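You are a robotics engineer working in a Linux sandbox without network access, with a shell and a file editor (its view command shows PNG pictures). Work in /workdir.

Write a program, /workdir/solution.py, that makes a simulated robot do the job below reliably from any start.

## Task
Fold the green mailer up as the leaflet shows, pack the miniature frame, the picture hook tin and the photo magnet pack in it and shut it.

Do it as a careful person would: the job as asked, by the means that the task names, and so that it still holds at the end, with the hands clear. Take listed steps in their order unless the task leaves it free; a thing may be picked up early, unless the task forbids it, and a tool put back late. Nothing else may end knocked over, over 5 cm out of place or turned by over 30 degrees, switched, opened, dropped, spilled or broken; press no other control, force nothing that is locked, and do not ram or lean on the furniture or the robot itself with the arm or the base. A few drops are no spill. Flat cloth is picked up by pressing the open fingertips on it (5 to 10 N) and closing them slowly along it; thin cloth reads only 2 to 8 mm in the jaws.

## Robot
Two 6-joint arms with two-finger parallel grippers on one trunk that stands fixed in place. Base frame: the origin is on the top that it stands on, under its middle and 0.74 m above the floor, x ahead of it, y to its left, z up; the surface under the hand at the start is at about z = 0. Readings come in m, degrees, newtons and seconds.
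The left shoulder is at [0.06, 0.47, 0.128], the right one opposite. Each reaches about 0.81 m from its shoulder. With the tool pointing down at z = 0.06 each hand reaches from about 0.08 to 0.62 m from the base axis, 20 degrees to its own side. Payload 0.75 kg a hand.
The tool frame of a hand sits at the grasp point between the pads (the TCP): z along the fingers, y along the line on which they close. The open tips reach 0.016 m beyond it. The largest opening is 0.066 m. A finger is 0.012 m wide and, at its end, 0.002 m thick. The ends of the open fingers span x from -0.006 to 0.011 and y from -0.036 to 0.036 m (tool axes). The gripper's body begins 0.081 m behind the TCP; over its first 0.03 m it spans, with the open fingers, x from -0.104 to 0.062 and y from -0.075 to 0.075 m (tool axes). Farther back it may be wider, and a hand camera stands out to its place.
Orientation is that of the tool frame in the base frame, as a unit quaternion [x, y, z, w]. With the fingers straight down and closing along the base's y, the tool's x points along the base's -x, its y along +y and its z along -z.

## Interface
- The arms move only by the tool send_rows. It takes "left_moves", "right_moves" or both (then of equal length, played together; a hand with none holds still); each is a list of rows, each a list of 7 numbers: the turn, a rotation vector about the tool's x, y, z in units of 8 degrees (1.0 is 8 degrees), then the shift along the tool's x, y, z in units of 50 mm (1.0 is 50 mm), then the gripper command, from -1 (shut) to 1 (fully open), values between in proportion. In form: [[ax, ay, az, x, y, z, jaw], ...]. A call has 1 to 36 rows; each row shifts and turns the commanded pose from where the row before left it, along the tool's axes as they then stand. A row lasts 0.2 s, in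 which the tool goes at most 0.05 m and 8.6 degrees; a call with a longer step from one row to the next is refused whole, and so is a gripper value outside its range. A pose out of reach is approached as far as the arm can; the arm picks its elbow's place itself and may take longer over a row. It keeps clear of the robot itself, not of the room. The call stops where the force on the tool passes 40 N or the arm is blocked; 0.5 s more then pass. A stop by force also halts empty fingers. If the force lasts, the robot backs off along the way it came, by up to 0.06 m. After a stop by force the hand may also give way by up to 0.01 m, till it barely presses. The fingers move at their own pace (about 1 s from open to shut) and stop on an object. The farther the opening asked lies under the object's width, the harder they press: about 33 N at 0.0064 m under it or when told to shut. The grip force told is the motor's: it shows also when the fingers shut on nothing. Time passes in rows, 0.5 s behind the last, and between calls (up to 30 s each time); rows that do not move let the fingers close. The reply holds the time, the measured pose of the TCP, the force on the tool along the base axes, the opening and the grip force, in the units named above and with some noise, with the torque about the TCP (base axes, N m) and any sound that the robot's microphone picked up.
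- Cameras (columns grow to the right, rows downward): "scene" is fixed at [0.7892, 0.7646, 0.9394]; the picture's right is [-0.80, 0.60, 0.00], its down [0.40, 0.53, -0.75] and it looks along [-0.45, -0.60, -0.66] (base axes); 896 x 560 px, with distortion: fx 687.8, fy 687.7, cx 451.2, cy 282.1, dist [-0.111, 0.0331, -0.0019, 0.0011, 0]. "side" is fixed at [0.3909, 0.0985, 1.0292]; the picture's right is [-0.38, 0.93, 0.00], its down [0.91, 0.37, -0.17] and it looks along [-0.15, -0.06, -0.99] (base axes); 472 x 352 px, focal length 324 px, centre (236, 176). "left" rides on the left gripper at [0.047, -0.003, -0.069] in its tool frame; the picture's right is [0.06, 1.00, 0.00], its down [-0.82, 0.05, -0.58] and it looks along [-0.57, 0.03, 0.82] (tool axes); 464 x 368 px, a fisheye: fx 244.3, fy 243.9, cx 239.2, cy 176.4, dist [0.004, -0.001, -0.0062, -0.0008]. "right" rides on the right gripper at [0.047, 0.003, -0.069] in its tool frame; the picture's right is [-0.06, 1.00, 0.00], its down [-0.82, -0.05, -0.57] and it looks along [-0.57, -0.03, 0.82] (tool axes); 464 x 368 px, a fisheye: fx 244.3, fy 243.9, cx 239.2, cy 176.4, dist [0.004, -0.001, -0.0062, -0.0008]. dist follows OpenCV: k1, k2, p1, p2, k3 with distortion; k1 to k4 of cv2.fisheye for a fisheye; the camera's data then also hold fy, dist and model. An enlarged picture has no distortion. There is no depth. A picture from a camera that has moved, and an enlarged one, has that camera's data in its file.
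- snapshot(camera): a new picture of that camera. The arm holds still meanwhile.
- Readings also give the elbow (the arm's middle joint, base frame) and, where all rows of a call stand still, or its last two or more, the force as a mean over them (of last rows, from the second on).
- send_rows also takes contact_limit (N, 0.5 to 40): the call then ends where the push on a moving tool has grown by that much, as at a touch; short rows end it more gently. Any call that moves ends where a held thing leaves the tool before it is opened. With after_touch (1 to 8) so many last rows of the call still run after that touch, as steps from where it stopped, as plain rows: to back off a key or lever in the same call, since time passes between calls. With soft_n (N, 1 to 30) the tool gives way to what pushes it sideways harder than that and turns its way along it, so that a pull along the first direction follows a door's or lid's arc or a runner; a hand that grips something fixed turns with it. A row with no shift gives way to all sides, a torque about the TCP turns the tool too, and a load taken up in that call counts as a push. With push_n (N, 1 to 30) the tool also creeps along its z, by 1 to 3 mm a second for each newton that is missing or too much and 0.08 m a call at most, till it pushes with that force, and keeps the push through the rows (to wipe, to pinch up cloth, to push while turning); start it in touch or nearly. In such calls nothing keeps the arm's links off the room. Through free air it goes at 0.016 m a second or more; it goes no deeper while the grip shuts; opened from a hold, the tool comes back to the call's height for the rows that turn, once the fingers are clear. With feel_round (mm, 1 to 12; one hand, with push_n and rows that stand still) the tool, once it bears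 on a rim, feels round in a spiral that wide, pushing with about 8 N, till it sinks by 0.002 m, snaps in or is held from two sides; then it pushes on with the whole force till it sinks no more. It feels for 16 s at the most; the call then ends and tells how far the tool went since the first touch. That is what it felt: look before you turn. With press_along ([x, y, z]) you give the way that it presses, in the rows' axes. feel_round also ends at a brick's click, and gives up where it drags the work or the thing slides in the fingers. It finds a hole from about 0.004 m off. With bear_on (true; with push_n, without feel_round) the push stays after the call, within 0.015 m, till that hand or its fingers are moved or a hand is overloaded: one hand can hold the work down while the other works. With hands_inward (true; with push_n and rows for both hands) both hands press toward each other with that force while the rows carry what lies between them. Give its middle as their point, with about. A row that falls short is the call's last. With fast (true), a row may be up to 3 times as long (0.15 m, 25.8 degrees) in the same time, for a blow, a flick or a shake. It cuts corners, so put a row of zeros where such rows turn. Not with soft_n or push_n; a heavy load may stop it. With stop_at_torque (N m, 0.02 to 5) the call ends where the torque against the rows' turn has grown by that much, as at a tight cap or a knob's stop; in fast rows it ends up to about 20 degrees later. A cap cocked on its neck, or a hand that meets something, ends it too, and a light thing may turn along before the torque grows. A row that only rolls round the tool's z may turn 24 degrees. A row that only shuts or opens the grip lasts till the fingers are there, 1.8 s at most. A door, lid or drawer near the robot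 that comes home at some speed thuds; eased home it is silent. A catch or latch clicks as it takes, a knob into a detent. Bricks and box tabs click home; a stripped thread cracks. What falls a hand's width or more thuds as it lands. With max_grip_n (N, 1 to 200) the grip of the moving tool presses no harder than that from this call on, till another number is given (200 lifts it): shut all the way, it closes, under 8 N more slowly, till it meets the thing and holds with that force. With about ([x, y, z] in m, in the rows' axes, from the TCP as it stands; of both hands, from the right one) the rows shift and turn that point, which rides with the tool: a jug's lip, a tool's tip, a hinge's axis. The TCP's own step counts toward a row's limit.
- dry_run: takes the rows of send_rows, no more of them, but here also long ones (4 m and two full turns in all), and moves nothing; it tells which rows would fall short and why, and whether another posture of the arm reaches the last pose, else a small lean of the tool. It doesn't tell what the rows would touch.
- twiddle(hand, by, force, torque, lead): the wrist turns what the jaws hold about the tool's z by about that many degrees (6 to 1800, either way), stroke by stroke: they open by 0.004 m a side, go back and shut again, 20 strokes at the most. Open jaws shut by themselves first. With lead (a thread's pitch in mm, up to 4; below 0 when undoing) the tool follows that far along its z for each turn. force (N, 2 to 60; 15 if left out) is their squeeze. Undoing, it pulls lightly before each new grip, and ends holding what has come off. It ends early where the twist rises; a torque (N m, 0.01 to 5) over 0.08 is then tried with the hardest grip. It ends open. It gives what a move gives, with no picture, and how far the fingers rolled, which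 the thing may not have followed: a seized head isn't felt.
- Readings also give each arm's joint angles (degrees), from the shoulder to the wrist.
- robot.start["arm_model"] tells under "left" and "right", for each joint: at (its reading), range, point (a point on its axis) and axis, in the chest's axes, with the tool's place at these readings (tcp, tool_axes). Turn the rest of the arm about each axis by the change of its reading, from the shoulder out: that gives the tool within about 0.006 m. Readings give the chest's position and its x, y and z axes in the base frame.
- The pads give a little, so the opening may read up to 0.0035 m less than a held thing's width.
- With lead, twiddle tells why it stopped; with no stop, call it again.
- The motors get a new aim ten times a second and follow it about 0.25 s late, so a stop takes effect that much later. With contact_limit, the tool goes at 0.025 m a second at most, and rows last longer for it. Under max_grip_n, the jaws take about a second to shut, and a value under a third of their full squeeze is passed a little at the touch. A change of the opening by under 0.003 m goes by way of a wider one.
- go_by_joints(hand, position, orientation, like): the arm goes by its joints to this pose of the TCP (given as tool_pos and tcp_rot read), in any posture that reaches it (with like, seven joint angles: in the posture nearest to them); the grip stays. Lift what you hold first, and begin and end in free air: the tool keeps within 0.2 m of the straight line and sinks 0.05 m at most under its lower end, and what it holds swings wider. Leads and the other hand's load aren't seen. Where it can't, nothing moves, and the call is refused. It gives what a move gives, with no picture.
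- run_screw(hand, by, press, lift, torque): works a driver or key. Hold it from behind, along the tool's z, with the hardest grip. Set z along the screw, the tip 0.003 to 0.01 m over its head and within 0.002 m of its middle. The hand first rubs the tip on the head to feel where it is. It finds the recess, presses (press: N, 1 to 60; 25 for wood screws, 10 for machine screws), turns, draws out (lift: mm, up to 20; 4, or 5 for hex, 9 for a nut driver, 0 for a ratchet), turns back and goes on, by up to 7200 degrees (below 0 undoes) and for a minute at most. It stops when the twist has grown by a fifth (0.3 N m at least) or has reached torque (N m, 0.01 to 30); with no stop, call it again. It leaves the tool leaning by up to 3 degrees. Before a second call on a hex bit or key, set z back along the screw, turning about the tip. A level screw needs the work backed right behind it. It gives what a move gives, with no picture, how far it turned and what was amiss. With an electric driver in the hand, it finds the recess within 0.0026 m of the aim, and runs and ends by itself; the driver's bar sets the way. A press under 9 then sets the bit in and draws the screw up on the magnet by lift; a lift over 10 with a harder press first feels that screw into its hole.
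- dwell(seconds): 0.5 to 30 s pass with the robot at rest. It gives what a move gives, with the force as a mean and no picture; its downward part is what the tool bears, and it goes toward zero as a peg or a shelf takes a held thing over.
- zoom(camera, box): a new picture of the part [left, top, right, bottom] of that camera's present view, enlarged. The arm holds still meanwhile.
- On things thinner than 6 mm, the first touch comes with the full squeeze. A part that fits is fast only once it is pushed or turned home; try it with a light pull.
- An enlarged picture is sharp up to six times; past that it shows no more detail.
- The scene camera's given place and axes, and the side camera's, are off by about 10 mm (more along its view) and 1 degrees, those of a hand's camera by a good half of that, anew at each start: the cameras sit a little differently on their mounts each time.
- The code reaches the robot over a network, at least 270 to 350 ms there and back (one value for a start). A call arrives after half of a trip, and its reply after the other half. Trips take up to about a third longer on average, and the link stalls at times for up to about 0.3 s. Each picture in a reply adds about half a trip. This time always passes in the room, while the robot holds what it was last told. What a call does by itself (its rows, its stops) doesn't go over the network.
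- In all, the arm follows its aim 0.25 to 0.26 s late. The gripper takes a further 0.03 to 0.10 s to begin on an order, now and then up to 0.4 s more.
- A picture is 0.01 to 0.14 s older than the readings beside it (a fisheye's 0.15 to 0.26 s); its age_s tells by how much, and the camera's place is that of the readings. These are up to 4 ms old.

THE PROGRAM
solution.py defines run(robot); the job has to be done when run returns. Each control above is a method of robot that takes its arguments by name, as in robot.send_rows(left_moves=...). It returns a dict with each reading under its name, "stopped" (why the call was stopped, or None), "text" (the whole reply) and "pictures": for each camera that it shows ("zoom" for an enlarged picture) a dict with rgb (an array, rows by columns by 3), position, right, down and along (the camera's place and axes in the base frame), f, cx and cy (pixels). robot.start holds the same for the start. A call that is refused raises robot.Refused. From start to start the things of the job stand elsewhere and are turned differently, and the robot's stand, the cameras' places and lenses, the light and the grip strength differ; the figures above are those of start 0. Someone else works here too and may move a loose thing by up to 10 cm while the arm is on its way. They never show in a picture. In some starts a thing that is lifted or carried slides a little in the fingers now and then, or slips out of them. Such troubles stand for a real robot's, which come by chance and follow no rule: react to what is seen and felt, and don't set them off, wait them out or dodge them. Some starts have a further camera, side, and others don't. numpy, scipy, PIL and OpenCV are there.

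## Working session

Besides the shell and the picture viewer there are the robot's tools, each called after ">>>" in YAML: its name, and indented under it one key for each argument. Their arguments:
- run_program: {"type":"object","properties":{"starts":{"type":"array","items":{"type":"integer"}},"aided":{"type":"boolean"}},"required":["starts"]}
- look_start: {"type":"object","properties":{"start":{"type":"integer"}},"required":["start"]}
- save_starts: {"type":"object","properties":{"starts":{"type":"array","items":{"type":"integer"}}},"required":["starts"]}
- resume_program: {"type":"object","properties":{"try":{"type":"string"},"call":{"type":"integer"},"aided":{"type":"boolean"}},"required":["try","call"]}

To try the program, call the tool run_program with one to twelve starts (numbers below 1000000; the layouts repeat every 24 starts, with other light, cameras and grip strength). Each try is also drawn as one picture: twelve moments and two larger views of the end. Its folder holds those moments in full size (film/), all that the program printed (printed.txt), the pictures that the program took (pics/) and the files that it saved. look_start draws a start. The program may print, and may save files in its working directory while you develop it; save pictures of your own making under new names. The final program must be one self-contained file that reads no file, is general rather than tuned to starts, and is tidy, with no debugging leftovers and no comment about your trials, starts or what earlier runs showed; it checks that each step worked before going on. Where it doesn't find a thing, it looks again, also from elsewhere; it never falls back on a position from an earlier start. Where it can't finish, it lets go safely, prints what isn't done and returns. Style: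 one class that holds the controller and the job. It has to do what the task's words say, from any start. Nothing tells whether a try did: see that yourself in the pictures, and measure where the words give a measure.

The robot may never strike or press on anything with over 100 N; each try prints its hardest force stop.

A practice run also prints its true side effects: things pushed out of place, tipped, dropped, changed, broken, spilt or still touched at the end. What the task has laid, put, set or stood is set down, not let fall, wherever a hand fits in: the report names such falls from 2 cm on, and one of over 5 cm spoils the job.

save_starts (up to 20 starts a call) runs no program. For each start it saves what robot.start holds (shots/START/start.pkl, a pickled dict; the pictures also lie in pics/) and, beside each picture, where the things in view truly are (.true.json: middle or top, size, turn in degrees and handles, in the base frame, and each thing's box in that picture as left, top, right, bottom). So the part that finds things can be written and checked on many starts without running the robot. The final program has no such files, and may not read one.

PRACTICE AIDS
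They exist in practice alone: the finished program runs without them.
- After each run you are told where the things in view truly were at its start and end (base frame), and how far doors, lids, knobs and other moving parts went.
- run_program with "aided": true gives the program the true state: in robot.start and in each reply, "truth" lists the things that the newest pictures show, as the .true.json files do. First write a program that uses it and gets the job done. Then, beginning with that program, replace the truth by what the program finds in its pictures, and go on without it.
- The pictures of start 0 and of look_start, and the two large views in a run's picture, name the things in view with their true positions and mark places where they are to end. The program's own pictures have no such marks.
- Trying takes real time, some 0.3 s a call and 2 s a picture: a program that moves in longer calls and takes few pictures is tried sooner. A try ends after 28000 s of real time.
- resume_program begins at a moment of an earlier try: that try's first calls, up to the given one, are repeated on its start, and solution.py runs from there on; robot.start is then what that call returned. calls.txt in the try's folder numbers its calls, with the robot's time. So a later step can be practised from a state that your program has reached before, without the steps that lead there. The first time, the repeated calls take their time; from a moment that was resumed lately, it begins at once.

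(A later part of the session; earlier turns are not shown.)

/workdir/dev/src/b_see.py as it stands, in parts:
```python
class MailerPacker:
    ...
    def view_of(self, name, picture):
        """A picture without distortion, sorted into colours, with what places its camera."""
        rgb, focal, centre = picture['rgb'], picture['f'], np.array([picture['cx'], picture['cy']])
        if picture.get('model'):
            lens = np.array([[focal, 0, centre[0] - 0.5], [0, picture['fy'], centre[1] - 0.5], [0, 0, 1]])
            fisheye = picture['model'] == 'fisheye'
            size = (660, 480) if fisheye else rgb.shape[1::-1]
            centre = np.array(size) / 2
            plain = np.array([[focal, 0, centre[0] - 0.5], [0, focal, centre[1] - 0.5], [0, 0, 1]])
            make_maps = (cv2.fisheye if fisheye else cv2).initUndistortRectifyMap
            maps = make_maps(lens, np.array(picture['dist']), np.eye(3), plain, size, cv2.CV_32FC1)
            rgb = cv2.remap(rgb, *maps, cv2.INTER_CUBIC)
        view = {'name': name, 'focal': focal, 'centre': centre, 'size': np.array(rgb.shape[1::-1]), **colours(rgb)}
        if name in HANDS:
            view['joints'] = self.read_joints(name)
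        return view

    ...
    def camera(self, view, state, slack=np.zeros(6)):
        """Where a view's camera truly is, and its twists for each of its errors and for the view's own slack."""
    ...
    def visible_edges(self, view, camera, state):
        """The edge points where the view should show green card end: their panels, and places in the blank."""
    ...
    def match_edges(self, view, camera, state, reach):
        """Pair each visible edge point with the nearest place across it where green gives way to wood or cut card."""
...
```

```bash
                cv2.fillPoly(shadow, [np.int32((points + half) / cell * 16)], 1, shift=4)
            scores = cv2.matchTemplate(evidence, shadow, cv2.TM_CCORR) - 0.3 * far - 0.3 * abs(turn)
            _, score, _, (column, row) = cv2.minMaxLoc(scores)
            if score > best[0]:
                best = (score, trial[:3] + [steps[column], steps[row], 0])
        return best[1]

    @staticmethod
    def merit(fit):
        return fit.hits - fit.misses

    @staticmethod
    def sound(fit):
        return fit.hits >= 30 and fit.misses < 0.25 * fit.hits

    def track(self, views, guesses):
        """The best fit of the mailer to some views, tried from each of the guessed angles of its creases."""
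        spread = np.zeros(STATE_SIZE)
        spread[:3] = 15, 15, 5
        spread[CREASES] = 3 * (abs(self.state[CREASES]) > 0.01)
        start = np.r_[self.state, np.zeros(6 * len(views))]
        for name, angles in guesses.items():
            start[CREASE[name]], spread[CREASE[name]] = angles[0], 12

        def from_changed(state, index, value):
            state = state.copy()
            state[index] = value
            return self.fit(views, state, state, spread)

        best = self.fit(views, start, start, spread)
        if views[0]['name'] == 'scene' and (best.misses > 0.1 * best.hits or not self.sound(best)):
            place = self.search(views[0], start, 140, np.arange(-30, 31, 5))
            best = max(best, from_changed(start, slice(3), place), key=self.merit)
        for name, angles in guesses.items():
            others = [angle for angle in angles[1:] if abs(angle - best.state[CREASE[name]]) > 6]
            best = max([best] + [from_changed(best.state, CREASE[name], angle) for angle in others], key=self.merit)
        return best

    def look(self, guesses=None, cameras=('scene', *HANDS)):
        """Find the mailer's place and creases anew; `guesses` lists likely angles of the creases that have moved."""
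        views = []
        if 'scene' in cameras:
            spread_out = self.angle('back') < 45
            views.append(self.scene_view(self.to_base((-70, 0, 0) if spread_out else (0, 0, 60)), 330))
        for hand in HANDS:
            view = {'name': hand, 'joints': self.read_joints(hand), 'focal': 240, 'centre': np.array([320, 220]),
                    'size': np.array([640, 440])}
            if hand in cameras and len(self.visible_edges(view, self.camera(view, self.state), self.state)['flat']) > 25:
                views.append(self.hand_view(hand))
        best = self.track(views, guesses or {}) if views else None
        if best is None or not self.sound(best):
            if 'scene' in cameras:
                raise RuntimeError('the mailer was lost from sight')
            return self.look(guesses)
        self.state[:CREASES.stop], self.spread = best.state[:CREASES.stop], best.spread[:STATE_SIZE]

    def angle(self, crease):
        return self.state[CREASE[crease]]

    def expect(self, angles):
        self.state[[CREASE[name] for name in angles]] = list(angles.values())

    # Calibration, the table and the things

    def calibrate(self, views, state, fixed, reaches=(30, 20, 12, 7, 4, 2)):
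        """Fit the flat blank's place and the errors of the arms and cameras to all views of it."""
        spread = np.r_[50, 50, 10, np.zeros(len(CREASE)), ERROR_SPREAD]
        prior = np.r_[state[:3], np.zeros(STATE_SIZE - 3)]
        return self.fit(views, state, prior, spread, reaches, fixed)

    def add_view(self, views, state, view):
        """Take one more view of the flat blank into the calibration, if it fits; returns the new state."""
        start = np.r_[state, np.zeros(6)]
        best = self.calibrate(views + [view], start, len(views))
        if best.misses > 0.05 * best.hits or not self.sound(best):
            match = view['match']
            seen = self.search(view, start, 120, np.arange(-12, 13, 3))
            place, turn = self.camera(view, start).place, start[2] - seen[2]
            start[-6:] = *(rz(turn) @ (place - [*seen[:2], 0]) + [*start[:2], 0] - place), 0, 0, turn
            other = self.calibrate(views + [view], start, len(views))
            best, view['match'] = (other, view['match']) if self.merit(other) > self.merit(best) else (best, match)
        if not self.sound(best):
            return state
        views.append(view)
        return best.state

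    def find_table_edge(self, views):
        """The x of the table's front edge: the step from light to dark that lies in the same place in all views."""
        steps, total = np.arange(-400, 401, 2), 0
        for view in views:
            camera = self.camera(view, self.state)
            light, wood = (self.overhead(view, camera, view[name], (400, 0), 400, 2) for name in ('light', 'wood'))
            usable = (wood[:, :-4] > 0.9) & (light[:, 4:] > 3.5)
            drop = np.clip(light[:, :-4] - light[:, 4:], -0.25, 0.25) * usable
            total = total + drop.sum(0)
        places = 400 + steps[2:-2]
        return float(places[np.argmax(total * (abs(places - 400) < 130))])

    def find_thing(self, view, name, middle, distance, cell):
        """The place and yaw of a thing near a point, by its colour and size, or None."""
        length, width, colour = THINGS[name]
        camera, half = self.camera(view, self.state), 60
        own = view[colour] - sum(view[other] for other in ('red', 'blue', 'card') if other != colour)
        evidence = self.overhead(view, camera, own, middle, half + distance, cell, THING_TOP)
        corners = np.array([(1, 1), (1, -1), (-1, -1), (-1, 1)])
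        if length == width:
            corners = np.c_[cos(np.arange(0, 360, 15)), sin(np.arange(0, 360, 15))]
        foot = (camera.place[:2] - middle[:2]) * THING_HEIGHT / camera.place[2]

        def shape(yaw, grown, with_sides=True):
            top = corners * [length / 2 + grown, width / 2 + grown] @ rz(yaw)[:2, :2].T
            points = np.vstack([top, top + foot * with_sides])
            mask = np.zeros((int(2 * half / cell) + 1,) * 2, np.float32)
            return cv2.fillConvexPoly(mask, cv2.convexHull(np.int32((points + half) / cell * 16)), 1, shift=4)

        best = (0.4, None)
        for yaw in np.arange(0, 180, 2 * cell) if length > width else [0]:
            body = shape(yaw, -cell / 2)
            rim, around = body - shape(yaw, -6, False), shape(yaw, 8) - body
            scores = cv2.matchTemplate(evidence, rim / rim.sum() - around / around.sum(), cv2.TM_CCORR)
            _, score, _, spot = cv2.minMaxLoc(scores)
            if score > best[0]:
                best = (score, np.r_[middle[:2] + np.array(spot) * cell - distance, yaw])
        return best[1]

E
cat > c_move.py <<'E'
    # The mailer's frame

    def to_base(self, point, box=None):
        box = self.state if box is None else box
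        return rz(box[2]) @ point + [box[0], box[1], 0]

    def to_mailer(self, point):
        return rz(-self.state[2]) @ (point - [self.state[0], self.state[1], 0])

    def pose(self, point, axes, jaw=0, finger=0, force=(0, 0, 0), box=None):
        """A pose given in the mailer's frame; with `finger` 1 or -1, that fingertip is the one at the point."""
        turn = rz((self.state if box is None else box)[2])
        axes = turn @ axes
        return Pose(self.to_base(point, box) - axes[:, 1] * finger * jaw / 2, axes, jaw, turn @ force)

    def shifted(self, hand, shift, jaw=None):
        """The hand's present goal, shifted in the mailer's frame and without force."""
        goal = self.goal[hand]
        return Pose(goal.tip + rz(self.state[2]) @ shift, goal.axes, goal.jaw if jaw is None else jaw)

    # The arms

    def call(self, control, **arguments):
        try:
            reply = getattr(self.robot, control)(**arguments)
        except self.robot.Refused as refusal:
            raise RuntimeError(f'a move was refused ({refusal})') from refusal
        if 'time' in reply:
            self.reading = reply
        return reply

    def read(self, hand):
        axes = Rotation.from_quat(self.reading[hand + '_tcp_rot']).as_matrix()
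        return 1000 * np.array(self.reading[hand + '_tool_pos']) + TIP * axes[:, 2], axes

    def read_joints(self, hand):
        return inverse(hand, *self.read(hand), near=np.delete(self.reading[hand + '_joint angles'], 2))

    def offsets(self, hand):
        return self.state[ERRORS[hand]][:6]

    def joints(self, hand):
        return self.read_joints(hand) + self.offsets(hand)

    def here(self, hand):
        """Where the hand truly is."""
        return Pose(*forward(hand, self.joints(hand))[:2], self.goal[hand].jaw)

    def opening(self, hand):
        return 1000 * self.reading[hand + '_gripper_width']

    def settle(self, hand):
        """Work out, from where a free hand has come to rest, the command that holds it there."""
        self.sent[hand] = forward(hand, self.read_joints(hand) - lag(self.joints(hand), self.way[hand]))[:2]

    def anchor(self, hand):
        """Take the hand's present place as its goal, as after a stop."""
        self.goal[hand], self.aimed[hand], self.way[hand] = self.here(hand), self.joints(hand), np.zeros(6)
        self.settle(hand)

    def command_for(self, hand, pose, steady):
        """The command that brings the soft arm to a pose and makes it exert the pose's force."""
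        joints = inverse(hand, pose.tip, pose.axes, self.aimed[hand])
        if (joints < JOINT_LOW).any() or (joints > JOINT_HIGH).any():
            raise RuntimeError(f'the {hand} arm would pass a joint limit')
        if not steady:
            self.way[hand] = np.clip(self.way[hand] + (joints - self.aimed[hand]) / 0.08, -1, 1)
        self.aimed[hand] = joints
        _, _, points, lines = forward(hand, joints)
        wind_up = np.degrees((lines * np.cross(pose.tip - points, pose.force)).sum(1) / JOINT_STIFFNESS)
        return forward(hand, joints - self.offsets(hand) - lag(joints, self.way[hand]) + wind_up)[:2]

    def rows_to(self, commands, jaws):
        """The same number of rows for each hand, from the last commands to new ones."""
        steps = {}
        for hand, (tip, axes) in commands.items():
            old_tip, old_axes = self.sent[hand]
            steps[hand] = (tip - old_tip - TIP * (axes - old_axes)[:, 2], turn_between(old_axes, axes))
        count = 1 + int(max(max(np.linalg.norm(shift) / 49.5, np.linalg.norm(turn) / 8.48)
                            for shift, turn in steps.values()))
        rows = {}
        for hand, (shift, turn) in steps.items():
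            stages = [self.sent[hand][1] @ rotation(turn * i / count) for i in range(count)]
            rows[hand] = [np.r_[turn / 8 / count, axes.T @ shift / 50 / count, 2 * jaws[hand] / OPEN - 1].tolist()
                          for axes in stages]
            self.sent[hand] = commands[hand]
        return rows

    def move(self, paths, speed=180, spin=36, hold=0, steady=False):
        """Take hands through lists of poses, in step. A holding hand leans against the other hand's force.

        `steady` leaves the allowance for joint friction as it is, which keeps a fingertip on the table.
        """
        paths = {hand: path if isinstance(path, list) else [path] for hand, path in paths.items()}
        if self.holder and self.holder[0] in paths:
            self.holder = None
        holding = self.holder and self.holder[0]
        if holding:
            held = self.holder[1]
            paths[holding] = [held._replace(force=held.force - 0.6 * pose.force * [1, 1, 0])
                              for pose in paths[HAND_AT[-SIDE[holding]]]]
        rows = {hand: [] for hand in paths}
        for index in range(max(map(len, paths.values()))):
            legs = {hand: (self.goal[hand], path[min(index, len(path) - 1)]) for hand, path in paths.items()}
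            turns = {hand: turn_between(start.axes, end.axes) for hand, (start, end) in legs.items()}
            seconds = max(max(np.linalg.norm(end.tip - start.tip) / speed, np.linalg.norm(turns[hand]) / spin)
                          for hand, (start, end) in legs.items())
            for part in np.linspace(0, 1, max(1, int(np.ceil(seconds / 0.2 - 1e-6))) + 1)[1:]:
                commands = {}
                for hand, (start, end) in legs.items():
                    between = Pose(start.tip + part * (end.tip - start.tip), start.axes @ rotation(part * turns[hand]),
                                   end.jaw, start.force + part * (end.force - start.force))
                    commands[hand] = self.command_for(hand, between, steady or hand == holding)
                for hand, more in self.rows_to(commands, {hand: end.jaw for hand, (_, end) in legs.items()}).items():
                    rows[hand] += more
            self.goal.update({hand: end for hand, (_, end) in legs.items()})
        return self.play({hand: some + [[0.] * 6 + some[-1][6:]] * hold for hand, some in rows.items()})

    def play(self, rows):
        """Send rows. Returns why they stopped, if they did, and all that the robot told."""
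        told = ''
        for first in range(0, max(map(len, rows.values())), 36):
            reply = self.call('send_rows', **{hand + '_moves': some[first:first + 36] for hand, some in rows.items()})
            told += reply['text']
            if reply['stopped'] or 'out of reach' in reply['text']:
                for hand in HANDS:
                    self.anchor(hand)
                return reply['stopped'] or 'out of reach', told
        return '', told

    def insist(self, hand, path, **options):
        """A move that goes on where card slipping out of the jaws has stopped it."""
        heard = ''
        for _ in range(3):
            stopped, told = self.move({hand: path}, **options)
            heard += told
            if 'held thing' not in stopped:
                break
            path = path[-1:]
        return heard

    def fly(self, paths, **options):
        """A move that ends in free air."""
        if not self.move(paths, **options)[0]:
            for hand in paths:
                self.settle(hand)

    def go(self, goals):
        """A long move in free air: the fingertips go straight while the wrists turn as their joints would."""
        paths = {}
        for hand, goal in goals.items():
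            start, end = self.aimed[hand], inverse(hand, goal.tip, goal.axes)
            if start[4] < 0:
                end = flip_wrist(end)
            parts = np.linspace(0, 1, int(abs(end - start).max() / 25) + 2)[1:]
            tip = self.goal[hand].tip
            paths[hand] = [Pose(tip + part * (goal.tip - tip), forward(hand, start + part * (end - start))[1], goal.jaw)
                           for part in parts]
        self.fly(paths, speed=220, spin=42)

    def swing_wrist(self, hand, pose, flipped):
        """Go by the joints to a pose, with the wrist bent the usual or the other way."""
        joints = inverse(hand, pose.tip, pose.axes)
        if flipped:
            joints = flip_wrist(joints)
        tip, axes = forward(hand, joints - self.offsets(hand))[:2]
        self.call('go_by_joints', hand=hand, position=((tip - TIP * axes[:, 2]) / 1000).tolist(),
                  orientation=Rotation.from_matrix(axes).as_quat().tolist(), like=np.insert(joints, 2, 0).tolist())
        self.anchor(hand)

    def land(self, poses, force):
        """Lower fingertips till they press on what lies under them."""
        self.move({hand: pose._replace(force=-force * UP) for hand, pose in poses.items()}, speed=40, hold=1)
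        for hand in poses:
            goal = self.goal[hand]
            self.goal[hand] = goal._replace(tip=np.r_[goal.tip[:2], self.here(hand).tip[2]])

    def hold_on(self, hand, force):
        """From now on the hand holds the mailer down where it is."""
        self.holder = (hand, self.goal[hand]._replace(force=-force * UP))

    def press_down(self, hand, spot, axes, force=10, over=50):
        """Hold the mailer down with a fingertip."""
        self.fly({hand: self.pose((*spot, over), axes)})
        self.move({hand: self.pose((*spot, 14), axes)})
        self.land({hand: self.pose((*spot, 4), axes)}, 7)
        self.hold_on(hand, force)

    def rise(self, hand, height):
        first = self.shifted(hand, 25 * UP)
        self.fly({hand: [first, first._replace(tip=np.r_[first.tip[:2], height])]})

    def park(self, *hands):
        self.go({hand: Pose(np.array([310, 400 * SIDE[hand], 220]), tool(0, 90), OPEN) for hand in hands})

E
cat > /tmp/t1.py <<'E'
import pickle,time,json,glob,sys
exec(open('/workdir/dev/src/a_head.py').read()+open('/workdir/dev/src/b_see.py').read()+open('/workdir/dev/src/c_move.py').read())
np.set_printoptions(precision=1,suppress=True,linewidth=200)
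class R: pass
print(len(EDGE_POINTS),EDGE_IS_CUT.sum())
for st in (2,4,16):
    R.start=pickle.load(open(f'/workdir/shots/{st}/start.pkl','rb')); s=MailerPacker(R)
    Z=pickle.load(open(f'/workdir/runs/011_start{st}/id.pkl','rb')); t=time.time()
    v=s.view_of('scene',s.scene); x=s.state.copy(); x[:3]=230,-60,0; x[:3]=s.search(v,x,200,np.arange(-180,180,5)); print(x[:3],Z['O']*1000,Z['yaw'],time.time()-t)
    V=[]; x=s.add_view(V,x,v)
    for d in [d for d in Z['D'] if 'pic' in d][::3]:
        h=d['h']; s.reading={h+'_tool_pos':d['m1'][0],h+'_tcp_rot':Rotation.from_matrix(d['m1'][1]).as_quat(),h+'_joint angles':d['q'] if len(d['q'])==7 else np.insert(d['q'],2,0)}
        v=s.view_of(h,d['pic']); x=s.add_view(V,x,v); print(h[0],v['match'] and (int(v['match']['hits']),int(v['match']['misses'])),end=' ')
    f=s.calibrate(V,x,0,(4,2,2)); x=f.state; print('\n',len(V),f.hits,f.misses,x[:3],f.spread[:3],'\n',x[19:31],'\n',x[31:43],'\n',x[43:49],np.sqrt((x[55:].reshape(-1,6)**2).mean(0)),time.time()-t)
    s.state=x[:49]; print('edge',s.find_table_edge(V),s.find_table_edge(V[:1]),s.find_table_edge(V[1:]))
    T={t['name']:t for f in glob.glob(f'/workdir/shots/{st}/pics/*.true.json') for t in json.load(open(f))['things']}
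    for n in THINGS: print(n,s.find_thing(V[0],n,np.array([190,350.]),260,2),T[n]['centre'],T[n]['yaw']%180)
E
python3 /tmp/t1.py
```

```text
1198 473
[234. -56.   5.] [241. -77.   0.] 4.0 0.29036569595336914
l (169, 18) l (227, 44) l (236, 43) l (156, 46) l (271, 42) l (296, 56) l (118, 19) l (136, 39) l (193, 31) l (256, 42) r (162, 11) r (123, 12) r (122, 1) r (141, 3) r (128, 5) r (140, 55) r (66, 0) r (139, 33) r (162, 4) 
 17 3140 373 [247.2 -82.3   4. ] [1.3 0.9 0.1] 
 [-0.1 -0.5  0.3  1.6 -3.1 -0.  -0.7 -2.1 -4.8 -0.8 -0.4  0. ] 
 [-1.  -0.7  0.3 -0.   0.2 -0.5 -1.5 -1.1  3.6 -0.1 -0.3 -0. ] 
 [ -8.  -23.5 -19.6   0.3  -0.5  -0.5] [0.5 0.6 0.4 0.1 0.2 0.3] 5.623821973800659
edge 448.0 448.0 448.0
miniature frame [312. 326.   0.] [0.311, 0.467, 0.013] 1.0
picture hook tin [322. 386.   0.] [0.312, 0.382, 0.013] 1.0
photo magnet pack [314. 106.  96.] [0.313, 0.297, 0.013] 1.0
[338. -60. -10.] [320. -36.   0.] -13.0 0.2863748073577881
l (174, 0) l (136, 0) l (249, 36) l (183, 0) l (229, 17) l (145, 19) l (212, 27) l (243, 11) l (172, 7) l (215, 1) r (124, 1) r (162, 14) r (217, 14) r (151, 6) r (159, 0) r (197, 15) r (152, 0) r (207, 6) r (128, 0) 
 20 3818 174 [316.9 -35.4 -12.6] [1.2 0.9 0.2] 
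 [ 0.2 -0.1  0.3 -1.2  0.9  0.1 10.4  1.3 -7.6 -0.3  0.2 -0. ] 
 [ -1.6  -0.5   0.8   3.6   0.9  -3.3   8.5  -0.3 -14.    0.4   0.1  -0.2] 
 [-10.   22.8 -23.1  -0.4   0.8  -0.2] [0.4 0.4 0.8 0.1 0.1 0.1] 4.854150295257568
edge 436.0 436.0 436.0
miniature frame [  2. 312.  88.] [0.004, 0.314, 0.013] 87.0
picture hook tin [ 88. 310.   0.] [0.089, 0.31, 0.013] 87.0
photo magnet pack [168. 308.  88.] [0.174, 0.306, 0.013] 87.0
[ 266. -100.  -25.] [246. -76.   0.] -23.0 0.26572346687316895
l (239, 3) l (172, 3) l (166, 7) l (99, 3) l (73, 6) l (127, 6) l (189, 7) l (200, 4) l (190, 20) l (158, 5) r (175, 14) r (139, 3) r (159, 10) r (111, 1) r (225, 5) r (229, 47) r (225, 54) r (186, 63) r (173, 0) 
 19 3323 205 [242.  -80.6 -23.4] [1.1 1.1 0.1] 
 [ 1.   0.  -0.2 -1.  -0.7  2.5 -4.  -0.8  9.6  0.1  0.8 -0.2] 
 [  0.9  -0.3   0.7  -3.6   1.3  -0.9   3.1  -2.  -11.4  -0.5   0.4  -0. ] 
 [ 2.8 15.1  0.3  0.1  0.7 -0.4] [0.3 0.5 0.7 0.1 0.1 0.2] 5.216878652572632
edge 386.0 392.0 386.0
miniature frame [164. 300.  84.] [0.013, 0.308, 0.013] 88.0
picture hook tin [100. 304.   0.] [0.098, 0.305, 0.013] 88.0
photo magnet pack None [0.183, 0.301, 0.013] 88.0
```

```bash
cd /workdir && cat > dev/draw.py <<'E'
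def overlay(s,v,x,slack=np.zeros(6),h=400):
    im=v['rgb'][...,::-1].copy(); k=2; im=cv2.resize(im,None,fx=k,fy=k,interpolation=cv2.INTER_CUBIC); cam=s.camera(v,x,slack); e=s.visible_edges(v,cam,x); m=s.match_edges(v,cam,x,2)
    F={tuple(f) for f in m['flat']} if m else set()
    for u,f in zip(e['pixels'],e['flat']): cv2.circle(im,(int(u[0]*k),int(u[1]*k)),2 if tuple(f) in F else 3,(255,0,0) if tuple(f) in F else (0,0,255),-1)
    return cv2.resize(im,(int(h*1.45),h),interpolation=cv2.INTER_AREA)
def montage(ims,n,path):
    ims=ims+[ims[0]*0]*(-len(ims)%n); cv2.imwrite(path,np.vstack([np.hstack(ims[i:i+n]) for i in range(0,len(ims),n)]))
E
sed -i "s/view = {'name': name, 'focal': focal, 'centre': centre, 'size': np.array(rgb.shape\[1::-1\]), \*\*colours(rgb)}/view = {'name': name, 'focal': focal, 'centre': centre, 'size': np.array(rgb.shape[1::-1]), **colours(rgb)}\n        view['rgb'] = rgb  #DEV/" dev/src/b_see.py
sed -i 's/for st in (2,4,16)/exec(open("\/workdir\/dev\/draw.py").read())\nfor st in (2,)/' /tmp/t1.py; echo "    montage([overlay(s,V[i],x,x[49+6*i:55+6*i],600) for i in (2,3,5,14)],2,'/tmp/a.jpg')" >> /tmp/t1.py; python3 /tmp/t1.py >/dev/null
```

```text
(no output)
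```

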